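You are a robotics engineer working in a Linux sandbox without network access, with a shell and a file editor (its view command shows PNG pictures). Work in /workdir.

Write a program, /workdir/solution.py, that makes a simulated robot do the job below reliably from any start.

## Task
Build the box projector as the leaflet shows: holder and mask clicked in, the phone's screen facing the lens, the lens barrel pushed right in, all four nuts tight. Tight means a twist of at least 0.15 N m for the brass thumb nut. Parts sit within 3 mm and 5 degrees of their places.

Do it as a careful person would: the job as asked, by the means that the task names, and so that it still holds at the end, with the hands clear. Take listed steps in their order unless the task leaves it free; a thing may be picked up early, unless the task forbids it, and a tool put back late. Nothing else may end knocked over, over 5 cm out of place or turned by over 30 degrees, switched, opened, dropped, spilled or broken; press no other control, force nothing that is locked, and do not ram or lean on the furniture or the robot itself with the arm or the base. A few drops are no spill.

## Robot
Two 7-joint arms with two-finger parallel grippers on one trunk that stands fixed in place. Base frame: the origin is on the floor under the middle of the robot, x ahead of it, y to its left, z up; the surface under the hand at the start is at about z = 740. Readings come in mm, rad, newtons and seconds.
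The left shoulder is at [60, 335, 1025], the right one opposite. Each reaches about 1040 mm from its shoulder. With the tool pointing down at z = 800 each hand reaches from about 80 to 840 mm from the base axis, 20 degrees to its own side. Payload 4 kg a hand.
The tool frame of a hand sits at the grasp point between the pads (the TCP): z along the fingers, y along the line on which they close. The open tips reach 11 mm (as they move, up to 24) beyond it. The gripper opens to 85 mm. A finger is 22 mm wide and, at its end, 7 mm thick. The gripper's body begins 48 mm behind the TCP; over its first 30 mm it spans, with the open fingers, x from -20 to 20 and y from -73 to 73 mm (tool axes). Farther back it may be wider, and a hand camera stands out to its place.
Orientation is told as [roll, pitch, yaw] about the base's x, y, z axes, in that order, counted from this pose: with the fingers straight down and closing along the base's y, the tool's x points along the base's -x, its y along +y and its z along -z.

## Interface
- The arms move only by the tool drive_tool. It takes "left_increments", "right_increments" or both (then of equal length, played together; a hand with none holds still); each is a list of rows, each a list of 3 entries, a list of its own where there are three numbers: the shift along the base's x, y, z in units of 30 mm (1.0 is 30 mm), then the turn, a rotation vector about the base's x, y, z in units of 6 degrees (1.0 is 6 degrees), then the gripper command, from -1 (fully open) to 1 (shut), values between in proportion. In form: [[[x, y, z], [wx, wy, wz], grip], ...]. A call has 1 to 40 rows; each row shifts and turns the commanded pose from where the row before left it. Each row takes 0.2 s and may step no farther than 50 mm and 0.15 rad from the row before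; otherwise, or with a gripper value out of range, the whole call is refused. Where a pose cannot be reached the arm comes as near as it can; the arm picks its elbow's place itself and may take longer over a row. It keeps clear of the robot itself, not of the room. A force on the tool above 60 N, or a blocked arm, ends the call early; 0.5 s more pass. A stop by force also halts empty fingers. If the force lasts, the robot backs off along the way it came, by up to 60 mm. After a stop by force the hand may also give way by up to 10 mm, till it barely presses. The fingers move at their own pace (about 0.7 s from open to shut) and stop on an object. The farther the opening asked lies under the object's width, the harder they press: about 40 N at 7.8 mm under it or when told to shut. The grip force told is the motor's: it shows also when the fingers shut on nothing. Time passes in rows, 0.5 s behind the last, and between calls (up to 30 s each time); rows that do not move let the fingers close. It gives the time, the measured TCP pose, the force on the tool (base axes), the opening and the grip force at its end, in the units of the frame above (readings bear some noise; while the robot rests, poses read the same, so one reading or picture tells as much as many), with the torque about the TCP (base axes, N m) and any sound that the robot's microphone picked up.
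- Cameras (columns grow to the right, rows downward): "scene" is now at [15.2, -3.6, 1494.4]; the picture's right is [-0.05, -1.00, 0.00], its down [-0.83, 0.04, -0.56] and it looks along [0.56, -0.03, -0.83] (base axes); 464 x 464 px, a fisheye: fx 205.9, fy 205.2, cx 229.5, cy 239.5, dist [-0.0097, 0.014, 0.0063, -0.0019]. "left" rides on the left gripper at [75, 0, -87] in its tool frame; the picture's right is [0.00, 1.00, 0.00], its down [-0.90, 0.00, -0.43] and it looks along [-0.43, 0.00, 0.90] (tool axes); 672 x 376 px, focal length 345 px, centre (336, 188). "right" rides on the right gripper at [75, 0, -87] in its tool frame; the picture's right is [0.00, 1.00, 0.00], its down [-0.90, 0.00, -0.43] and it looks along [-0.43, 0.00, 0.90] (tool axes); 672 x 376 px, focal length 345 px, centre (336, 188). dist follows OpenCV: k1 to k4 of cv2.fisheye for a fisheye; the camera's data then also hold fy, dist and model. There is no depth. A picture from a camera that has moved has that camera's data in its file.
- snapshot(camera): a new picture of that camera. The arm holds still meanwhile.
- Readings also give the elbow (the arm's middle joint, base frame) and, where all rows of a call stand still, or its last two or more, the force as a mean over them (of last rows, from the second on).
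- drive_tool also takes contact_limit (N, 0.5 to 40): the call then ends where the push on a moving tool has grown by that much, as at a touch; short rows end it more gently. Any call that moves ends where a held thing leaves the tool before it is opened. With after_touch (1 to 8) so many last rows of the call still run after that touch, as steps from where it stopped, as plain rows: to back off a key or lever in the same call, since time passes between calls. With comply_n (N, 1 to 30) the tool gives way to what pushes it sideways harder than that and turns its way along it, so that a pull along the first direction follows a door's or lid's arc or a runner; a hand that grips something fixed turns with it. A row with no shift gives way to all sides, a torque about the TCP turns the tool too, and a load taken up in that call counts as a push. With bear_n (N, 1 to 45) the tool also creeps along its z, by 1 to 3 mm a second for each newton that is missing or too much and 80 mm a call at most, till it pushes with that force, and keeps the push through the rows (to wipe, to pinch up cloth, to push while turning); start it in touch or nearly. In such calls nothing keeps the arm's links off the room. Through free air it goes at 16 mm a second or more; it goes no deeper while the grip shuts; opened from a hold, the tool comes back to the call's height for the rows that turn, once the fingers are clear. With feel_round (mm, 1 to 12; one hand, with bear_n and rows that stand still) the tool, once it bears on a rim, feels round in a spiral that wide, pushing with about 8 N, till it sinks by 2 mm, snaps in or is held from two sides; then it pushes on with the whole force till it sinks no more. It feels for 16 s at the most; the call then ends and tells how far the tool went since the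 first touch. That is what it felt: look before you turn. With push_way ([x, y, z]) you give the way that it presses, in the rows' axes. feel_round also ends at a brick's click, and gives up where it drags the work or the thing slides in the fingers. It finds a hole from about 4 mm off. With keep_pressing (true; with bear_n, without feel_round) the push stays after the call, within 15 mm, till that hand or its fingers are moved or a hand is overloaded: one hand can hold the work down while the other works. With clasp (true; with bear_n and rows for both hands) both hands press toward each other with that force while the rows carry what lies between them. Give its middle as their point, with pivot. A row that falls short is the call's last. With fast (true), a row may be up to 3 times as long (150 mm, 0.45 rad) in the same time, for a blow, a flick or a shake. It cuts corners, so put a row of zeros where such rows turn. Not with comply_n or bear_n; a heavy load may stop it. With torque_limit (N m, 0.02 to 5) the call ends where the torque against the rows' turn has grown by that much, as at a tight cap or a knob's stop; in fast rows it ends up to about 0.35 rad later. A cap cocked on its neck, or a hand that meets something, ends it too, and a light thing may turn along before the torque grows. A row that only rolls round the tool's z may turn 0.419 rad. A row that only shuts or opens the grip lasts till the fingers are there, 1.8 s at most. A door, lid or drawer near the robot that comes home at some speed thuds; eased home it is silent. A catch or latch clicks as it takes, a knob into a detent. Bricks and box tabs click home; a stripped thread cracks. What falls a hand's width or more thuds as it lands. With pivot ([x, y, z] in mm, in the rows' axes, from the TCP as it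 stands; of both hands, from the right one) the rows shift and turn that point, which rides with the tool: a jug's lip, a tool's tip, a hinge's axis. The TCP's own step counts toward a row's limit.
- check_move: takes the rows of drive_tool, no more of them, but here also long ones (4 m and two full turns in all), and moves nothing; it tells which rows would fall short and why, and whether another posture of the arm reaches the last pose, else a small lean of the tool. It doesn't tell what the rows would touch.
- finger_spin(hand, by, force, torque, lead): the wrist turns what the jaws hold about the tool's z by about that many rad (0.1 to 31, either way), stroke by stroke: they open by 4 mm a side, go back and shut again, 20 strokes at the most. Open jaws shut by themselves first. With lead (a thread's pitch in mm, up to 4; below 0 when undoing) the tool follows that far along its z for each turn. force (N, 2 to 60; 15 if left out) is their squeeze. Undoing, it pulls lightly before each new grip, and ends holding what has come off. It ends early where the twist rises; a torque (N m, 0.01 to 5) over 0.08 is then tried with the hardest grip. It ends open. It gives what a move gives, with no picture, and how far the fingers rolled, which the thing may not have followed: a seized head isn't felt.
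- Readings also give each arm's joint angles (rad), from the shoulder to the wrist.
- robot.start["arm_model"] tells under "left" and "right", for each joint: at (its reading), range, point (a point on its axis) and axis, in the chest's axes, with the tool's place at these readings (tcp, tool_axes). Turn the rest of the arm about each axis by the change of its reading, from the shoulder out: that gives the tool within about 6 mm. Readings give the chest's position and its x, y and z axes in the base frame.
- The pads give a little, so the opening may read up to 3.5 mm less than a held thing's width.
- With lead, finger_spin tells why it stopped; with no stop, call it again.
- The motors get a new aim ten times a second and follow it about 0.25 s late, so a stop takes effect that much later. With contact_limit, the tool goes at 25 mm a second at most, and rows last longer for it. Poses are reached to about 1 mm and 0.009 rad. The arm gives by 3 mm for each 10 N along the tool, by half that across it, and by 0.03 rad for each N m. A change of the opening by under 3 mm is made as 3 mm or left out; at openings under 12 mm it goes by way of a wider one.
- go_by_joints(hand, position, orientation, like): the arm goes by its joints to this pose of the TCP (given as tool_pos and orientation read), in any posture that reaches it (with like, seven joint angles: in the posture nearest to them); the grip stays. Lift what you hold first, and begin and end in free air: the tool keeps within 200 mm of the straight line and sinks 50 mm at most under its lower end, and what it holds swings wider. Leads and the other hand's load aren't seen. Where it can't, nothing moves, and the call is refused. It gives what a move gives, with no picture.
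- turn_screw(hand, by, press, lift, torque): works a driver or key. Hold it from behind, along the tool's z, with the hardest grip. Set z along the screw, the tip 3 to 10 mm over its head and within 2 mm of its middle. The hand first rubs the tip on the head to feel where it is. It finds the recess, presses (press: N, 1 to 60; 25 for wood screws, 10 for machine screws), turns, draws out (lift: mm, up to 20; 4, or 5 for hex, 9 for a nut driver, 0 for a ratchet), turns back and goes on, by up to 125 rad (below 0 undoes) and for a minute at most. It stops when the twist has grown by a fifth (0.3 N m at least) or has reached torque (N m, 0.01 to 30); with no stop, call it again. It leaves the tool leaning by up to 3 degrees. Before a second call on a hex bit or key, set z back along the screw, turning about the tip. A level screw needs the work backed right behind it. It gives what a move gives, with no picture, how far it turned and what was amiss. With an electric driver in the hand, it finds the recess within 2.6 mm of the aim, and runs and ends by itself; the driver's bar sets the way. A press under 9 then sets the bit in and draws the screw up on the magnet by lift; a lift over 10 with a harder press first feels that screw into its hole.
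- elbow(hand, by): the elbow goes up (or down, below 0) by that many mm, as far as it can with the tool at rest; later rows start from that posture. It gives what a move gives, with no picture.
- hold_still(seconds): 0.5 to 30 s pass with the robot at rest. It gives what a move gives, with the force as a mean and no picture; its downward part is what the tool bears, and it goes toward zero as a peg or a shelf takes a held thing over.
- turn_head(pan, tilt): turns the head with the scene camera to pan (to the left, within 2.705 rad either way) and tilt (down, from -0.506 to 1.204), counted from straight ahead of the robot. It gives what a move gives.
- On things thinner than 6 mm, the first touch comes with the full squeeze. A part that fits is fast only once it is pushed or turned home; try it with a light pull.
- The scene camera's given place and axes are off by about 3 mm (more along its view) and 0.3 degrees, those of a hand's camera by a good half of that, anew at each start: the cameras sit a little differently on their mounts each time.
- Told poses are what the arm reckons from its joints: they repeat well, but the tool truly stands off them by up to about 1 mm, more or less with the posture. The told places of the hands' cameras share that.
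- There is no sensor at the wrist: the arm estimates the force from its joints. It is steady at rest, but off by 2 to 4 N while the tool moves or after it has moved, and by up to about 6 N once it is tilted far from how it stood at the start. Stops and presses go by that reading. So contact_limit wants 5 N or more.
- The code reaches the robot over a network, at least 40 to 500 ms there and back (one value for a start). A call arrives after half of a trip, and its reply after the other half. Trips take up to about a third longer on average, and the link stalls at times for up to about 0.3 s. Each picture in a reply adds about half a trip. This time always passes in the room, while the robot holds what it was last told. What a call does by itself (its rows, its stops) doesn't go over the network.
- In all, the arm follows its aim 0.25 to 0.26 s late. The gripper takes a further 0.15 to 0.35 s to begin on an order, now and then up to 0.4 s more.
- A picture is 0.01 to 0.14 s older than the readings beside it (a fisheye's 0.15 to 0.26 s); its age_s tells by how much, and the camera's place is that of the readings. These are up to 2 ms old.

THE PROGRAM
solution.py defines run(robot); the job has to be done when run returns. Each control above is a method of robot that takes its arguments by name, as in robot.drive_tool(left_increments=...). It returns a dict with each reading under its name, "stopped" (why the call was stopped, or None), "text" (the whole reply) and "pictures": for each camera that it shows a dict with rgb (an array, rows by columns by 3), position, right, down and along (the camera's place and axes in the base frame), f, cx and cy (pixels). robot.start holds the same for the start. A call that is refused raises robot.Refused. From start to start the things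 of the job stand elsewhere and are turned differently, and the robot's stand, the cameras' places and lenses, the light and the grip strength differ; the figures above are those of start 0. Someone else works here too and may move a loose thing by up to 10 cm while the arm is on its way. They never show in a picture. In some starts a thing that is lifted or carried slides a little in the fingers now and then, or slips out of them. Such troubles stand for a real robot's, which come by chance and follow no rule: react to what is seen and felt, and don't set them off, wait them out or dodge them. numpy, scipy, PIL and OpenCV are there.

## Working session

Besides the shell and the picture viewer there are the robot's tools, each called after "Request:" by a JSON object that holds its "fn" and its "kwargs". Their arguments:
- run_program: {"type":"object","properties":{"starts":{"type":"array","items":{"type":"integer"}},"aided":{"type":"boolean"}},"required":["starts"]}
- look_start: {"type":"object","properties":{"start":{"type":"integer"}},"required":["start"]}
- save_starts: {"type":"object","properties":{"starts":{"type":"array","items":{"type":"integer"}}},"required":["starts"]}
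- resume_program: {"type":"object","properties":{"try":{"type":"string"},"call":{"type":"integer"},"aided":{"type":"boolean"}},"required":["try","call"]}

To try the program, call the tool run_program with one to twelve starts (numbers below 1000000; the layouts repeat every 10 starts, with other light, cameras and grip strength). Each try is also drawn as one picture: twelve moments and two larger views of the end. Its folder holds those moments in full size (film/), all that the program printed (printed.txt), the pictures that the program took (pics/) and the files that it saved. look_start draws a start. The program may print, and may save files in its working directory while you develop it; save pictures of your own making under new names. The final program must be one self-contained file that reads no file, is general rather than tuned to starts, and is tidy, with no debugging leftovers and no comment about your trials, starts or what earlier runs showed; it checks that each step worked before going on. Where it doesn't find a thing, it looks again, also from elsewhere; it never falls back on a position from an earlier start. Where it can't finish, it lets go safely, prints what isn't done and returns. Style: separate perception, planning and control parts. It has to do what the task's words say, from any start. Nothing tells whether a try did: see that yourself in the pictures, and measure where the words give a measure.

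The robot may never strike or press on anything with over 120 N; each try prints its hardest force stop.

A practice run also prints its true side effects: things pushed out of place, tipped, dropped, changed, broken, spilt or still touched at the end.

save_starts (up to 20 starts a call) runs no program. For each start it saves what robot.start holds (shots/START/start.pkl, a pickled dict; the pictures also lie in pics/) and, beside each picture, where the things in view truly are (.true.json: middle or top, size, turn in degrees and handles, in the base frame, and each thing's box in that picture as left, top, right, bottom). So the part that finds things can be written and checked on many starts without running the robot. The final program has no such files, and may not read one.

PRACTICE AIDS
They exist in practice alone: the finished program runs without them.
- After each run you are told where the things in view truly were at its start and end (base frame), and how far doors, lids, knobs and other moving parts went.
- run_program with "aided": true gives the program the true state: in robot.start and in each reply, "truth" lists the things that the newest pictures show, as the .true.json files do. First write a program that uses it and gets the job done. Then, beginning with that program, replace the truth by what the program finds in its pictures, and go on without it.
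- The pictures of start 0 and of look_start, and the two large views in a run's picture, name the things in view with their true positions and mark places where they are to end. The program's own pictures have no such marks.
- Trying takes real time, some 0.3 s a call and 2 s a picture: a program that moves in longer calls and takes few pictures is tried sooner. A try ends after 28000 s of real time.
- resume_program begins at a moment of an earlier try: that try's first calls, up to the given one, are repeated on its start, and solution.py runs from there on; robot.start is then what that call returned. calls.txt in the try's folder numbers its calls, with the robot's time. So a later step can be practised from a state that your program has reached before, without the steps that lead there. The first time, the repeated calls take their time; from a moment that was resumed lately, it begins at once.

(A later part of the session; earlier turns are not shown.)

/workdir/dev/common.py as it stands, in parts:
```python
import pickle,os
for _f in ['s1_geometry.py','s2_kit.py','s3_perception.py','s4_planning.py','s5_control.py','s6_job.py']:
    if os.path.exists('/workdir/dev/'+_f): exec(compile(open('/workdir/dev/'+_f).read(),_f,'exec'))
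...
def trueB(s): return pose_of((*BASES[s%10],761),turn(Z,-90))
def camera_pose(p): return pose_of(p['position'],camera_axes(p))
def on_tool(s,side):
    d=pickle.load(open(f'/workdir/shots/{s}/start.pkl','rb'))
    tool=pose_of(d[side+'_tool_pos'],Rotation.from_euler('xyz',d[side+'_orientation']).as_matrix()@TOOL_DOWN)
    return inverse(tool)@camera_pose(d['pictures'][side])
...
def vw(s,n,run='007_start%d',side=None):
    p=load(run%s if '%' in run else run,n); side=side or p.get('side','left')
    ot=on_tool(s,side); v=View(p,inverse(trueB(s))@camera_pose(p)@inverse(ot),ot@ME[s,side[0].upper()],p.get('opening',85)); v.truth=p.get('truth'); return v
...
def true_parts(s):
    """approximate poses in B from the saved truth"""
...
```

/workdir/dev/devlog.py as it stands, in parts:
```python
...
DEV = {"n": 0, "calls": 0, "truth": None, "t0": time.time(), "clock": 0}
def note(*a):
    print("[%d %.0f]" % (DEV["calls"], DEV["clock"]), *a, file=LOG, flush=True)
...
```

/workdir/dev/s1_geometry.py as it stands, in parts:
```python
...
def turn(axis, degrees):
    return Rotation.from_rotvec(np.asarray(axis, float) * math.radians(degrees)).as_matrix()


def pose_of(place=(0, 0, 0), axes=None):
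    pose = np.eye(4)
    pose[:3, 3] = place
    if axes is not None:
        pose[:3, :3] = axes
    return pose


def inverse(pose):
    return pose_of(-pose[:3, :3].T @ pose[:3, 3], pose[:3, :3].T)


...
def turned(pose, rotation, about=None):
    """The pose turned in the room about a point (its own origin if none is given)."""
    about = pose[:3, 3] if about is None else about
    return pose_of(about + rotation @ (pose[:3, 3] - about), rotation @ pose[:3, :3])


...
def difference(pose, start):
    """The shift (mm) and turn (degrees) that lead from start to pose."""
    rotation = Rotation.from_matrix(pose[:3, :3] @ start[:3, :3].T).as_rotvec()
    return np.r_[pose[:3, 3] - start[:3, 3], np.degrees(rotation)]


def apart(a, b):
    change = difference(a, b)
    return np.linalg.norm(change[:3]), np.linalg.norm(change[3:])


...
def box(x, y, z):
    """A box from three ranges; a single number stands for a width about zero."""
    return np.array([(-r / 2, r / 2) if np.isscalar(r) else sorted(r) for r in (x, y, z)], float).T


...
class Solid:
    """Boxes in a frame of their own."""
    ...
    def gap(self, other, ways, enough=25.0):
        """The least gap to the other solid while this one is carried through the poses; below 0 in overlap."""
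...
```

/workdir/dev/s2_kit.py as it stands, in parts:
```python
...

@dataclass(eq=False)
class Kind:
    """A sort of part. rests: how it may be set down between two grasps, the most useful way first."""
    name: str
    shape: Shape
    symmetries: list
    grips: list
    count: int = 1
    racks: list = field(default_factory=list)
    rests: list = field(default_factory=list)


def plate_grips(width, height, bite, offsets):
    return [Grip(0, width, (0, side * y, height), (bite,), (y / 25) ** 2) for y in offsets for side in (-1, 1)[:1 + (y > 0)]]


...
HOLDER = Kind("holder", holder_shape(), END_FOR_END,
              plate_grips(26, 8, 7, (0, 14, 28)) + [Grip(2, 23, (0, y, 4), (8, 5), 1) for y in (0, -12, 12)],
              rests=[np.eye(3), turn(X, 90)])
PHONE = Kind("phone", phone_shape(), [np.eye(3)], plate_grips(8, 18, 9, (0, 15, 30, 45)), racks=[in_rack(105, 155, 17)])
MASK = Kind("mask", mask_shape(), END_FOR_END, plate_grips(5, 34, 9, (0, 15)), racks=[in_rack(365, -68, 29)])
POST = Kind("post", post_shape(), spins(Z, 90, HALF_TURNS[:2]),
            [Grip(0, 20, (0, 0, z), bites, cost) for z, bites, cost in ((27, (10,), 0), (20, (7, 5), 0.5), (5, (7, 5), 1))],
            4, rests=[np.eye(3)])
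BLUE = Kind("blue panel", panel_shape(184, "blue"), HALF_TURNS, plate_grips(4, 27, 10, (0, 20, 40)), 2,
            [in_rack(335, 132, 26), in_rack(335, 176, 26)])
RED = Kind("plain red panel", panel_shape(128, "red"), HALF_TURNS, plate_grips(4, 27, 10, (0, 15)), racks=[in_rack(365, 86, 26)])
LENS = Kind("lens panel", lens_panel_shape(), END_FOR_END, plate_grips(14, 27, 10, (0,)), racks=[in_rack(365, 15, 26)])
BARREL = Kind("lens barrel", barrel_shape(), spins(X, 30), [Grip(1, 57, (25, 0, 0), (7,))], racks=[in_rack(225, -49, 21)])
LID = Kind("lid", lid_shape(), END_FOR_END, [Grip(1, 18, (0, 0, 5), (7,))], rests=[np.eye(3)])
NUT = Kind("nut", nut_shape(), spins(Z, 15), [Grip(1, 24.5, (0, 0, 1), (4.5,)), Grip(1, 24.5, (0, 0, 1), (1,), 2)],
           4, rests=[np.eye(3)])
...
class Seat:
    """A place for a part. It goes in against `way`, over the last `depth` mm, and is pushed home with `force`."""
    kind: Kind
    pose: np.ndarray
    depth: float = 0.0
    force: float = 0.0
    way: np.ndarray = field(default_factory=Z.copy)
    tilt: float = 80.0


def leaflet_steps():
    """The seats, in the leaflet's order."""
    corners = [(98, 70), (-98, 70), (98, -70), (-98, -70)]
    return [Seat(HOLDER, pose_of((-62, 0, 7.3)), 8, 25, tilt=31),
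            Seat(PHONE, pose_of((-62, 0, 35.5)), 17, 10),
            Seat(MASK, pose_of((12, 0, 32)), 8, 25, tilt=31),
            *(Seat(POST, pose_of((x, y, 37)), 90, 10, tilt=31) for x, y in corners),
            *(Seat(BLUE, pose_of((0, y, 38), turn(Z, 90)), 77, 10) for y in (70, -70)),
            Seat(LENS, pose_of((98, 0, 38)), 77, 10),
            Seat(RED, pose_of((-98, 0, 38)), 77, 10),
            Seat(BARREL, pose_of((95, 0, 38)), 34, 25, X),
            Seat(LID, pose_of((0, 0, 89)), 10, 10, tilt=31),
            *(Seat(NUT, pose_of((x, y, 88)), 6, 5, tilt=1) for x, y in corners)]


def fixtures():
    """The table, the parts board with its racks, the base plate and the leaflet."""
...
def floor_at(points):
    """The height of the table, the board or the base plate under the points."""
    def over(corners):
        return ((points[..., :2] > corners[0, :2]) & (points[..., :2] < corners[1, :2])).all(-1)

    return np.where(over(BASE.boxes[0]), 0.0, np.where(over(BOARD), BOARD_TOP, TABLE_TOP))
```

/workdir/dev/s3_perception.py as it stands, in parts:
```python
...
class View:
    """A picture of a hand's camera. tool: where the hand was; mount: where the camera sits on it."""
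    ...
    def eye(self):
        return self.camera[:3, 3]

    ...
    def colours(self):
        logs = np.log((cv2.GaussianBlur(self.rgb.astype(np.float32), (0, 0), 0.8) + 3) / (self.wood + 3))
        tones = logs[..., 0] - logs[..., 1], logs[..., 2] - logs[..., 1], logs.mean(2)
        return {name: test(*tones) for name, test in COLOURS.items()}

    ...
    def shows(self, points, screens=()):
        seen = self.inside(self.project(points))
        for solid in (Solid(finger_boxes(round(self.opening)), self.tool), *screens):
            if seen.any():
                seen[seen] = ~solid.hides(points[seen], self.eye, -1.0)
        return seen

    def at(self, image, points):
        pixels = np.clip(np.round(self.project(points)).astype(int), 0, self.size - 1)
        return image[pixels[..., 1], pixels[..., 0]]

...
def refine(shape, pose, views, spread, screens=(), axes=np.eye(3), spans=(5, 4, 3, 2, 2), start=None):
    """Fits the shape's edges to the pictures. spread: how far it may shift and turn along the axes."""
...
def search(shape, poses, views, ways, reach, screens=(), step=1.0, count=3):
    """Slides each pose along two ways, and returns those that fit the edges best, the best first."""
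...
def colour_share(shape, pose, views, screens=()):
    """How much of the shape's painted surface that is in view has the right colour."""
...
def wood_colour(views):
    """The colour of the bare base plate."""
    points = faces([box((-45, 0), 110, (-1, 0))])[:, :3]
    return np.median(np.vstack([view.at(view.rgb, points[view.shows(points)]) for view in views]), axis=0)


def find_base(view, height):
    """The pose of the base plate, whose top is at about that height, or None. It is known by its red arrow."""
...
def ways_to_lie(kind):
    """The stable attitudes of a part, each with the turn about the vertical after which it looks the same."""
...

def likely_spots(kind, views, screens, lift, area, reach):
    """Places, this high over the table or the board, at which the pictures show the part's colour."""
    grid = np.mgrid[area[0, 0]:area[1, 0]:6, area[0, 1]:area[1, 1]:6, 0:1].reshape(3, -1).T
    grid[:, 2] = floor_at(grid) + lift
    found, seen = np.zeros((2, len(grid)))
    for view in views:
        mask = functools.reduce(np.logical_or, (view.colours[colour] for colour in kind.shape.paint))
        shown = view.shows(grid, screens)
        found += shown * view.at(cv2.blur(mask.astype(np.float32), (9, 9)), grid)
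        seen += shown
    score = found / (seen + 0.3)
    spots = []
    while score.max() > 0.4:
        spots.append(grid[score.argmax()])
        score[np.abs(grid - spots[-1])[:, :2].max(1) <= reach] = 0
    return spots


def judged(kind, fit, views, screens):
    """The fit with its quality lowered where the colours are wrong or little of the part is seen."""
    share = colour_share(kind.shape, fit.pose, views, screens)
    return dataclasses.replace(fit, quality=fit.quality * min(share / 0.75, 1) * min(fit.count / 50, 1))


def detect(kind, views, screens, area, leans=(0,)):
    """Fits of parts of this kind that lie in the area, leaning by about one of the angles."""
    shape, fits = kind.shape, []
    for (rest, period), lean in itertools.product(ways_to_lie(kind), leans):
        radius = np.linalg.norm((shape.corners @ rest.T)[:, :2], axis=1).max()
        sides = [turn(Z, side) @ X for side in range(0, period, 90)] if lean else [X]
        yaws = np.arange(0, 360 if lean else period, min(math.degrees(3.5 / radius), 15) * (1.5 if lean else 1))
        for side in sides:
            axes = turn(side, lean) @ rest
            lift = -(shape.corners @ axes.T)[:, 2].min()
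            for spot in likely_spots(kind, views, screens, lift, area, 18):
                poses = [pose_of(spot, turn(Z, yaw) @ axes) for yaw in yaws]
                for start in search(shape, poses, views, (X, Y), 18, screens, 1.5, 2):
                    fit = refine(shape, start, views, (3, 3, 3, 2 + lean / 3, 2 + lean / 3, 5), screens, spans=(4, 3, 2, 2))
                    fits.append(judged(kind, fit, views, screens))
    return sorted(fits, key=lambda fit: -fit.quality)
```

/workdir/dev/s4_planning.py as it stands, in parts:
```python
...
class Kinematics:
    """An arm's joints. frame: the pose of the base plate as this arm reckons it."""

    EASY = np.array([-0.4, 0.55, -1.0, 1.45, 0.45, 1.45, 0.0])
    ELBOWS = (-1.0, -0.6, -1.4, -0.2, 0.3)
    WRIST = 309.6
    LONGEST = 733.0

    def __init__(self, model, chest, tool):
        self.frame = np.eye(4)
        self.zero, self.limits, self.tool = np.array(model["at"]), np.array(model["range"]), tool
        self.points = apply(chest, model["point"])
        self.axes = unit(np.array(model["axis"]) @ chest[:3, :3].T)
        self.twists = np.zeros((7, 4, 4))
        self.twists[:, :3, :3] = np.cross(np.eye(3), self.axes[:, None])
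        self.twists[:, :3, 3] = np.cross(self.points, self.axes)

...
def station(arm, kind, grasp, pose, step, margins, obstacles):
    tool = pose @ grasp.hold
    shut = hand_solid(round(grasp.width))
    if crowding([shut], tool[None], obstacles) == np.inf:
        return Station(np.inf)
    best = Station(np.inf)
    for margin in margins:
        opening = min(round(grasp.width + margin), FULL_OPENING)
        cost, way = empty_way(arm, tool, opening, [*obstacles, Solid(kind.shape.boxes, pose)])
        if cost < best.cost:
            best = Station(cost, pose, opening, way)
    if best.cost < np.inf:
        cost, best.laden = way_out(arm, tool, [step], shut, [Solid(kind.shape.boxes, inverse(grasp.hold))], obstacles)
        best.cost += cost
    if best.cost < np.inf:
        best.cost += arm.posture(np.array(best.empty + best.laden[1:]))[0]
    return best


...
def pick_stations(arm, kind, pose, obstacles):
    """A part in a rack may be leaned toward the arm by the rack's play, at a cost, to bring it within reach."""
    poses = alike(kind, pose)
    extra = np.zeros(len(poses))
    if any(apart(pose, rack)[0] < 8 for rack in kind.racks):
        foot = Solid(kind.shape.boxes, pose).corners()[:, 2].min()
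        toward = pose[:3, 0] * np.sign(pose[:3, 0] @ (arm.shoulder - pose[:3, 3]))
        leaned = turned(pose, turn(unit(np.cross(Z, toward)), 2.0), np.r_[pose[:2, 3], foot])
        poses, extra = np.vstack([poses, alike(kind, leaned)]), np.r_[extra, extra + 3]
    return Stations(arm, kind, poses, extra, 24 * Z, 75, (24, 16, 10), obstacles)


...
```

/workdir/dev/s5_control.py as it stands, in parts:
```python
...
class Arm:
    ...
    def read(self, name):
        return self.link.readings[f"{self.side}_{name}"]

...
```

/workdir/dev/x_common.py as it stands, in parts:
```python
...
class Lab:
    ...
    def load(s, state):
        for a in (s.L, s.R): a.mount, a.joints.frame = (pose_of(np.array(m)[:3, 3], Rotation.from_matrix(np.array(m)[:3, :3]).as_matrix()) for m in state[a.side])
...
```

View /workdir/pics/a.png

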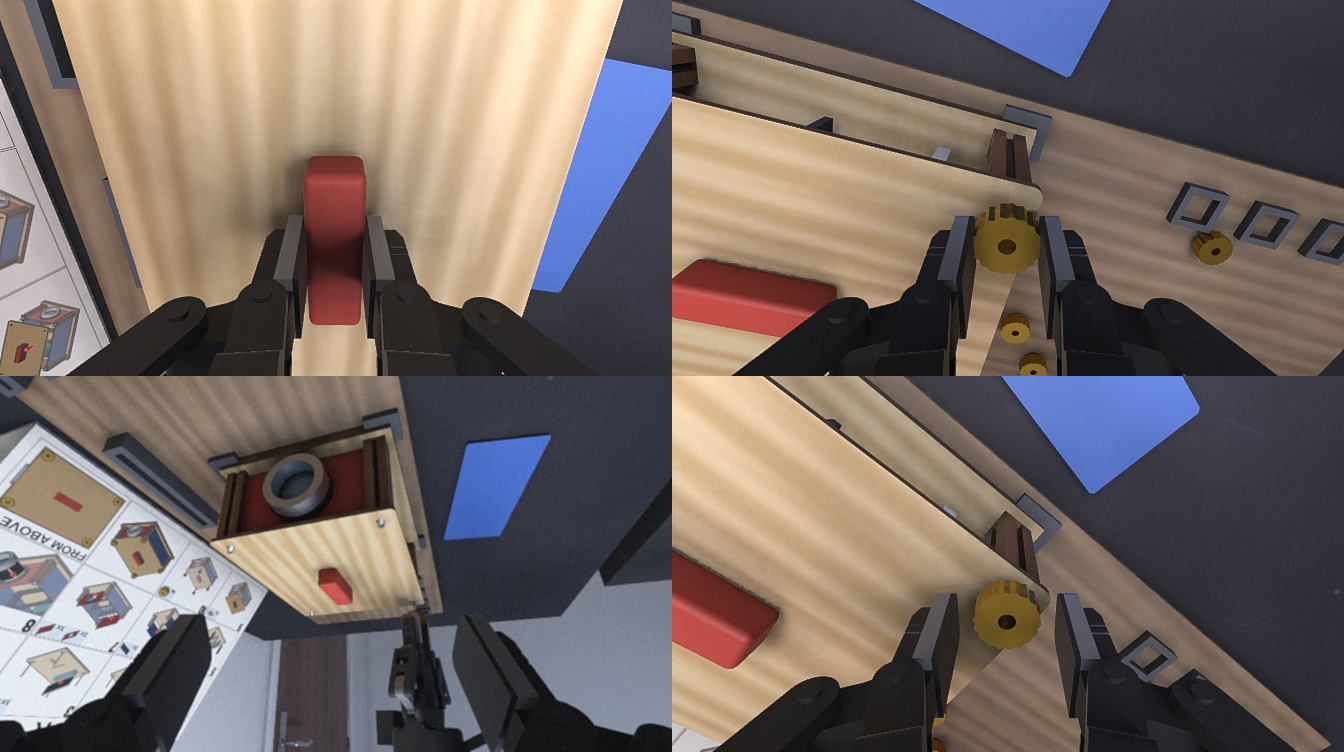

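```bash
cd /workdir/dev; python - <<'E'
s=open('s3_perception.py').read()
i=s.index('def likely_spots')
s=s[:i]+'''def likely_spots(kind, views, screens, lift, area, reach):
    """Places, this high over the table, the board or the base plate, at which the pictures show the part's colour."""
    grid = np.mgrid[area[0, 0]:area[1, 0]:6, area[0, 1]:area[1, 1]:6, 0:1].reshape(3, -1).T
    grid[:, 2] = floor_at(grid) + lift
    found, seen = np.zeros((2, len(grid)))
    for view in views:
        mask = functools.reduce(np.logical_or, (view.colours[colour] for colour in kind.shape.paint))
        shown = view.shows(grid, screens)
        found += shown * view.at(cv2.blur(mask.astype(np.float32), (9, 9)), grid)
        seen += shown
    score = found / (seen + 0.3)
    spots = []
    while score.max() > 0.4:
        spots.append(grid[score.argmax()])
        score[(np.abs(grid - spots[-1]) <= (reach, reach, 1)).all(1)] = 0
    return spots


def judged(kind, fit, views, screens):
    """The fit with its quality lowered where the colours are wrong or little of the part is seen."""
    share = colour_share(kind.shape, fit.pose, views, screens)
    return dataclasses.replace(fit, quality=fit.quality * min(share / 0.7, 1) * min(fit.count / 50, 1))


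def settle(kind, pose, views, screens, loose=False):
    """Fits a part that lies near the pose. It is taken to keep its height and lean unless the pictures speak against it."""
    if kind.racked(pose):
        return judged(kind, refine(kind.shape, pose, views, (2, 0.1, 0.1, 0.05, 0.7, 0.7), screens, pose[:3, :3]), views, screens)
    fits = [refine(kind.shape, pose, views, spread, screens, spans=(4, 3, 2, 2))
            for spread in ((3, 3, 0.5, 0.3, 0.3, 5), (3, 3, 3, 6, 6, 5))]
    if loose:
        leaned = [turned(fits[0].pose, turn(turn(Z, side) @ X, lean)) for lean in (15, 30) for side in range(0, 360, 45)]
        fits += [refine(kind.shape, start, views, (3, 3, 3, 6, 6, 5), screens) for start in leaned]
    fits = [judged(kind, fit, views, screens) for fit in fits]
    return max(fits, key=lambda fit: fit.quality + 0.08 * (fit is fits[0]))


def yaw_step(kind, axes):
    """The turn about the vertical that moves the part's outline by a few millimetres."""
    return min(math.degrees(3.5 / np.linalg.norm((kind.shape.corners @ axes.T)[:, :2], axis=1).max()), 15)


def find_again(kind, pose, views, screens):
    """The best fit of a part that may lie a little off its known pose."""
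    fits = [settle(kind, pose, views, screens)]
    if fits[0].quality < 0.75 and not kind.racked(pose):
        poses = [turned(pose, turn(Z, k * yaw_step(kind, pose[:3, :3]))) for k in range(-3, 4)]
        fits += [settle(kind, start, views, screens) for start in search(kind.shape, poses, views, (X, Y), 12, screens)]
        fits.append(settle(kind, max(fits, key=lambda fit: fit.quality).pose, views, screens, loose=True))
    return max(fits, key=lambda fit: fit.quality)


def detect(kind, wanted, views, screens, area, leans=(0,)):
    """The poses of up to so many parts of a kind that lie in the area, leaning by about one of the angles."""
    shape = kind.shape
    fits, found = [], []

    def accept(least):
        for fit in sorted(fits, key=lambda fit: -fit.quality):
            solid = Solid(shape.boxes, fit.pose)
            if fit.quality > least and len(found) < wanted and all(solid.gap(other, np.eye(4)[None]) > -3 for other in found):
                note("detected", kind.name, fit.pose[:3, 3], fit.pose[2, :3], "q %.2f" % fit.quality, fit.count)  #DEV
                found.append(solid)

    for lean, (rest, period) in itertools.product(leans, ways_to_lie(kind)):
        for side in range(0, period, 90) if lean else (0,):
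            axes = turn(turn(Z, side) @ X, lean) @ rest
            yaws = np.arange(0, 360 if lean else period, yaw_step(kind, axes))
            lift = -(shape.corners @ axes.T)[:, 2].min()
            for spot in likely_spots(kind, views, [*screens, *found], lift, area, 18) if len(found) < wanted else ():
                poses = [pose_of(spot, turn(Z, yaw) @ axes) for yaw in yaws]
                starts = search(shape, poses, views, (X, Y), 18, [*screens, *found], 1.5, 2)
                fits += [settle(kind, start, views, [*screens, *found]) for start in starts]
            accept(0.58)
    accept(0.45)
    return [solid.pose for solid in found]
'''
open('s3_perception.py','w').write(s)
s=open('s2_kit.py').read()
s=s.replace('''    rests: list = field(default_factory=list)

''','''    rests: list = field(default_factory=list)

    def racked(self, pose):
        return any(apart(pose, rack)[0] < 6 and abs(pose[:3, 0] @ rack[:3, 0]) > 0.995 for rack in self.racks)

''',1)
s=s.replace('''    tilt: float = 80.0
''','''    tilt: float = 80.0
    clicks: bool = False
    thread: float = 0.0
''')
s=s.replace('''"""A place for a part. It goes in against `way`, over the last `depth` mm, and is pushed home with `force`."""''',
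'''"""A place for a part. It goes in against `way` over the last `depth` mm, and is pushed home with `force`;
    the last `thread` mm are screwed. tilt: how far the tool may lean meanwhile."""''')
s=s.replace("8, 25, tilt=31)","8, 24, tilt=31, clicks=True)").replace("34, 25, X)","34, 7, X)").replace("6, 5, tilt=1)","6, 6, tilt=1, thread=5)")
s=s.replace('''@dataclass(eq=False)
class Seat:''','''KINDS = [LID, HOLDER, PHONE, MASK, BLUE, LENS, RED, BARREL, NUT, POST]


@dataclass(eq=False)
class Seat:''').replace("rests=[np.eye(3)])\n\n\nKINDS","rests=[np.eye(3)])\nKINDS")
open('s2_kit.py','w').write(s)
s=open('s4_planning.py').read()
s=s.replace("if any(apart(pose, rack)[0] < 8 for rack in kind.racks):","if kind.racked(pose):")
s=s.replace('''        self.frame = np.eye(4)
        self.zero,''','''        self.frame = np.eye(4)
        self.partner = []
        self.zero,''')
s=s.replace('''"""An arm's joints. frame: the pose of the base plate as this arm reckons it."""''','''"""An arm's joints. frame: the pose of the base plate as this arm reckons it; partner: the other hand, waiting."""''')
s=s.replace('''    tool = pose @ grasp.hold
    shut =''','''    tool, obstacles = pose @ grasp.hold, [*obstacles, *arm.partner]
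    shut =''')
open('s4_planning.py','w').write(s)
E
cat > t_det.py <<'E'
from common import *
import time,sys
import common
common.note=lambda *a:print(*a,end=' | ') if VERB else None
VERB=0
def views_of(s,names,side):
    w=wood_colour([vw(s,side[0].upper()+'c%d'%i,side=side) for i in range(4)])
    vs=[vw(s,n,side=side) for n in names]
    for v in vs: v.wood=w
    return vs
if __name__=='__main__':
  for s in map(int,sys.argv[1:]):
    vs=views_of(s,['Ls0','Ls1','Ls2','Ls3'],'left'); tp=true_parts(s); fx=fixtures()
    rs=views_of(s,['Rs0','Rs1','Rs2','Rc0','Rc1','Rc2','Rc3'],'right')
    scr=[fx['racks'],fx['base'],fx['table'],fx['leaflet']]
    print('== layout',s); res=[]
    for k,p in tp:
        if k.racks:
            o=scr+[Solid(kk.shape.boxes,pp) for kk,pp in tp if kk.racks and pp is not p]
            f=settle(k,p,rs,o); print(k.name[:5],'q%.2f c%.2f n%d'%(f.quality,colour_share(k.shape,f.pose,rs,o),f.count),end=' | '); res.append((k.name,f.pose))
            if k is PHONE: print('flipped %.2f'%settle(k,turned(p,turn(Z,180)),rs,o).quality,end=' | ')
    print()
    scr+=[Solid(k.shape.boxes,p) for k,p in tp if k.racks]
    for k in (LID,HOLDER,NUT,POST):
        t0=time.time(); out=detect(k,k.count,vs,scr,box((-520,200),(-330,230),0))
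        print(k.name,'%.1fs'%(time.time()-t0),' '.join('[d%.1f up%.2f]'%(min(np.linalg.norm(p[:3,3]-f[:3,3]) for kk,p in tp if kk is k),f[2,2]) for f in out),end=' | ')
        scr+=[Solid(k.shape.boxes,f) for f in out]; res+=[(k.name,f) for f in out]
    print(); pickle.dump(res,open('/workdir/dev/found%d.pkl'%s,'wb'))
    import glob
    for st in glob.glob('/workdir/shots/*%d/start.pkl'%s):
        d=pickle.load(open(st,'rb'))
        for side in ('left','right'):
            t0=time.time(); p=d['pictures'][side]; b=find_base(View(p,camera_pose(p)@inverse(on_tool(s,side)),on_tool(s,side),85),761)
            print('base',side,None if b is None else difference(b,trueB(s)),'%.0fs'%(time.time()-t0),end=' | ')
    print()
E
(OMP_NUM_THREADS=1 python t_det.py 0 1 2 3 4 > /tmp/d0 2>&1 & OMP_NUM_THREADS=1 python t_det.py 5 6 7 8 9 > /tmp/d1 2>&1; wait); cat /tmp/d0 /tmp/d1 | sed 's/  */ /g'
```

```text
== layout 0
phone q0.67 c0.87 n681 | flipped 0.07 | mask q0.82 c0.95 n438 | blue q0.91 c0.99 n409 | blue q0.64 c0.99 n363 | plain q0.75 c0.98 n445 | lens q0.78 c0.89 n576 | lens q0.55 c0.96 n683 | 
lid 10.1s [d2.0 up1.00] | holder 4.7s [d1.6 up1.00] | nut 1.9s [d2.1 up1.00] [d1.9 up1.00] [d2.7 up1.00] [d2.1 up1.00] | post 18.0s [d1.3 up1.00] [d1.6 up1.00] [d1.7 up1.00] [d2.3 up-0.00] | 
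base left [-1.66 1.71 2.28 0.11 -0.18 -0.16] 3s | base right [-0.07 -1.97 2.32 0.28 0. -0.22] 1s | base left [ 2.19 0.83 -2.03 -0. -0.05 -0.06] 1s | base right [ 0.4 -2.46 3.14 -0.01 -0.12 0.08] 2s | base left [-0.33 3.31 1.41 0.11 -0.25 -0.07] 2s | base right [-1.27 0.82 2.7 -0.02 0.05 0.05] 3s | 
== layout 1
phone q0.77 c0.90 n639 | flipped 0.00 | mask q0.86 c0.96 n898 | blue q0.98 c1.00 n505 | blue q0.95 c1.00 n375 | plain q0.96 c0.99 n466 | lens q0.83 c0.94 n624 | lens q0.81 c0.94 n733 | 
lid 15.9s [d1.1 up1.00] | holder 5.5s [d1.2 up1.00] | nut 1.4s [d1.5 up1.00] [d1.6 up1.00] [d1.6 up1.00] [d1.4 up1.00] | post 5.9s [d1.4 up1.00] [d1.5 up1.00] [d1.5 up1.00] [d9.4 up0.99] | 
base left [ 1.17 1.94 0.42 0.03 -0.26 0.12] 1s | base right [-2.78 -1.29 0.07 -0.15 0.12 0.07] 2s | 
== layout 2
phone q0.58 c0.83 n687 | flipped 0.06 | mask q0.85 c0.92 n449 | blue q0.70 c0.99 n410 | blue q0.64 c0.96 n366 | plain q0.79 c0.98 n452 | lens q0.78 c0.89 n588 | lens q0.63 c0.96 n713 | 
lid 10.3s [d1.9 up1.00] | holder 3.9s [d0.8 up1.00] | nut 1.3s [d1.4 up1.00] [d1.2 up1.00] [d1.2 up1.00] [d1.2 up1.00] | post 13.8s [d2.2 up1.00] [d1.8 up1.00] [d2.5 up1.00] [d1.1 up-0.00] | 
base left [-0.75 -0.94 2.18 0. -0.1 0.23] 1s | base right [-2.78 -0.53 -0.93 -0.13 0.09 0.07] 2s | 
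== layout 3
phone q0.68 c0.92 n694 | flipped 0.03 | mask q0.72 c0.92 n442 | blue q0.82 c0.99 n406 | blue q0.67 c0.98 n365 | plain q0.68 c0.98 n443 | lens q0.65 c0.87 n585 | lens q0.61 c0.96 n685 | 
lid 11.5s [d1.4 up1.00] | holder 6.0s [d1.0 up1.00] | nut 2.3s [d1.3 up1.00] [d1.1 up1.00] [d1.3 up1.00] [d2.0 up0.98] | post 6.0s [d0.9 up1.00] [d1.1 up1.00] [d1.4 up1.00] [d1.3 up1.00] | 
base left [-1.63 -1.66 3.03 -0.07 -0.13 0.06] 1s | base right [-2.03 1.94 -0.7 -0.12 0.07 0.08] 2s | 
== layout 4
phone q0.65 c0.85 n683 | flipped 0.05 | mask q0.88 c0.94 n442 | blue q0.89 c0.99 n410 | blue q0.71 c0.99 n365 | plain q0.83 c0.98 n449 | lens q0.83 c0.89 n576 | lens q0.53 c0.96 n693 | 
lid 10.4s [d1.2 up1.00] | holder 6.5s [d1.1 up1.00] | nut 1.3s [d1.3 up1.00] [d1.0 up1.00] [d1.2 up1.00] [d4.3 up1.00] | post 10.7s [d1.3 up1.00] [d0.9 up1.00] [d2.9 up1.00] [d1.6 up-0.00] | 
base left [-1.27 0.9 2.95 -0.1 -0.02 0.06] 1s | base right [-0.5 0.55 -0.32 0.15 0.21 0.09] 1s | base left [-0.22 0.78 0.92 0.05 -0.18 0.04] 1s | base right [ 1.17 2.6 0.93 0.1 -0.14 -0.1 ] 1s | 
== layout 5
phone q0.63 c0.95 n617 | flipped 0.00 | mask q0.80 c0.93 n891 | blue q0.95 c1.00 n539 | blue q0.94 c1.00 n377 | plain q0.90 c0.99 n467 | lens q0.79 c0.93 n622 | lens q0.66 c0.93 n721 | 
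lid 10.4s [d3.0 up1.00] | holder 9.7s [d3.0 up1.00] | nut 2.5s [d3.1 up1.00] [d2.8 up1.00] [d3.0 up1.00] [d4.3 up1.00] | post 7.3s [d2.5 up1.00] [d2.1 up1.00] [d2.9 up1.00] [d2.4 up1.00] | 
base left [-0.93 -2.93 -0. -0.24 -0.09 -0.13] 2s | base right [-3.04 -1.08 4.51 -0.29 0.03 -0.17] 2s | 
== layout 6
phone q0.60 c0.94 n1046 | flipped 0.00 | mask q0.65 c0.86 n343 | blue q0.74 c1.00 n525 | blue q0.71 c1.00 n503 | plain q0.68 c0.99 n507 | lens q0.57 c0.91 n639 | lens q0.54 c0.87 n695 | 
lid 13.8s [d2.0 up1.00] | holder 5.3s [d2.1 up1.00] | nut 1.6s [d2.0 up1.00] [d2.1 up1.00] [d2.2 up1.00] [d1.9 up1.00] | post 13.9s [d2.1 up1.00] [d1.1 up1.00] [d1.7 up1.00] [d1.9 up-0.00] | 
base left [ 0.17 -1.93 0.44 -0.15 0.01 0.3 ] 1s | base right [-4.9 1.01 -2.13 0.08 0.47 0.36] 1s | base left [-0.37 1.96 -0.48 0.07 -0.12 0.16] 1s | base right [-0.38 -3.4 1.29 -0.04 0.08 0.02] 1s | base left [ 2.04 -0.29 -1.45 -0.09 -0.11 -0.02] 1s | base right [-0.5 0.08 -2.01 -0.06 0.01 -0.16] 1s | base left [-2.28 -0.08 -0.4 0.01 -0.22 0.06] 1s | base right [-2.12 0.05 4.04 -0.16 -0.09 0.01] 1s | 
== layout 7
phone q0.57 c0.87 n674 | flipped 0.06 | mask q0.65 c0.90 n436 | blue q0.80 c0.99 n405 | blue q0.57 c0.99 n364 | plain q0.66 c0.98 n445 | lens q0.60 c0.90 n561 | lens q0.42 c0.95 n654 | 
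lid 10.5s [d1.3 up1.00] | holder 4.7s [d1.1 up1.00] | nut 1.3s [d1.5 up1.00] [d1.3 up1.00] [d1.4 up1.00] [d1.6 up1.00] | post 16.8s [d0.8 up1.00] [d1.5 up1.00] [d1.1 up1.00] [d1.1 up-0.00] | 
base left [-1.44 0.98 0.8 -0.03 -0.12 0.02] 2s | base right [-4.07 0.47 1.08 -0.07 0.18 0.26] 1s | 
== layout 8
phone q0.63 c0.91 n607 | flipped 0.00 | mask q0.76 c0.97 n886 | blue q0.93 c1.00 n533 | blue q0.93 c1.00 n436 | plain q0.84 c0.99 n470 | lens q0.75 c0.93 n618 | lens q0.55 c0.93 n737 | 
lid 11.3s [d2.2 up1.00] | holder 45.3s [d2.5 up0.01] | nut 4.9s [d2.2 up1.00] [d12.0 up1.00] [d2.5 up1.00] [d9.0 up-0.19] | post 14.4s [d1.9 up1.00] [d1.8 up1.00] [d1.7 up1.00] [d2.3 up-0.00] | 
base left [-5.32 -1.96 1.86 -0.02 -0.14 -0.12] 2s | base right [ 0.91 2.01 -0.93 -0.09 -0.11 -0.16] 2s | base left [-2.99 0.65 -0.92 -0.09 0.06 0.1 ] 2s | base right [-1.38 1.24 1.44 0.01 0.08 0.03] 2s | base left [ 4.02 -1.51 -1.15 -0.24 -0.35 0.22] 1s | base right [-0.84 1.1 3.1 -0. -0.06 -0.1 ] 2s | 
== layout 9
phone q0.60 c0.94 n1029 | flipped 0.01 | mask q0.74 c0.90 n343 | blue q0.69 c1.00 n527 | blue q0.75 c1.00 n503 | plain q0.78 c1.00 n526 | lens q0.65 c0.93 n647 | lens q0.71 c0.92 n723 | 
lid 13.0s [d1.3 up1.00] | holder 4.0s [d1.4 up1.00] | nut 1.3s [d4.4 up0.95] [d1.7 up1.00] [d1.5 up1.00] [d1.6 up1.00] | post 4.8s [d1.9 up1.00] [d1.4 up1.00] [d1.6 up1.00] [d1.5 up1.00] | 
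base left [ 3.19 0.54 1.62 -0.08 -0.27 0.07] 2s | base right [ 1.1 -2.02 0.51 0.21 0.01 0.03] 1s | 
```

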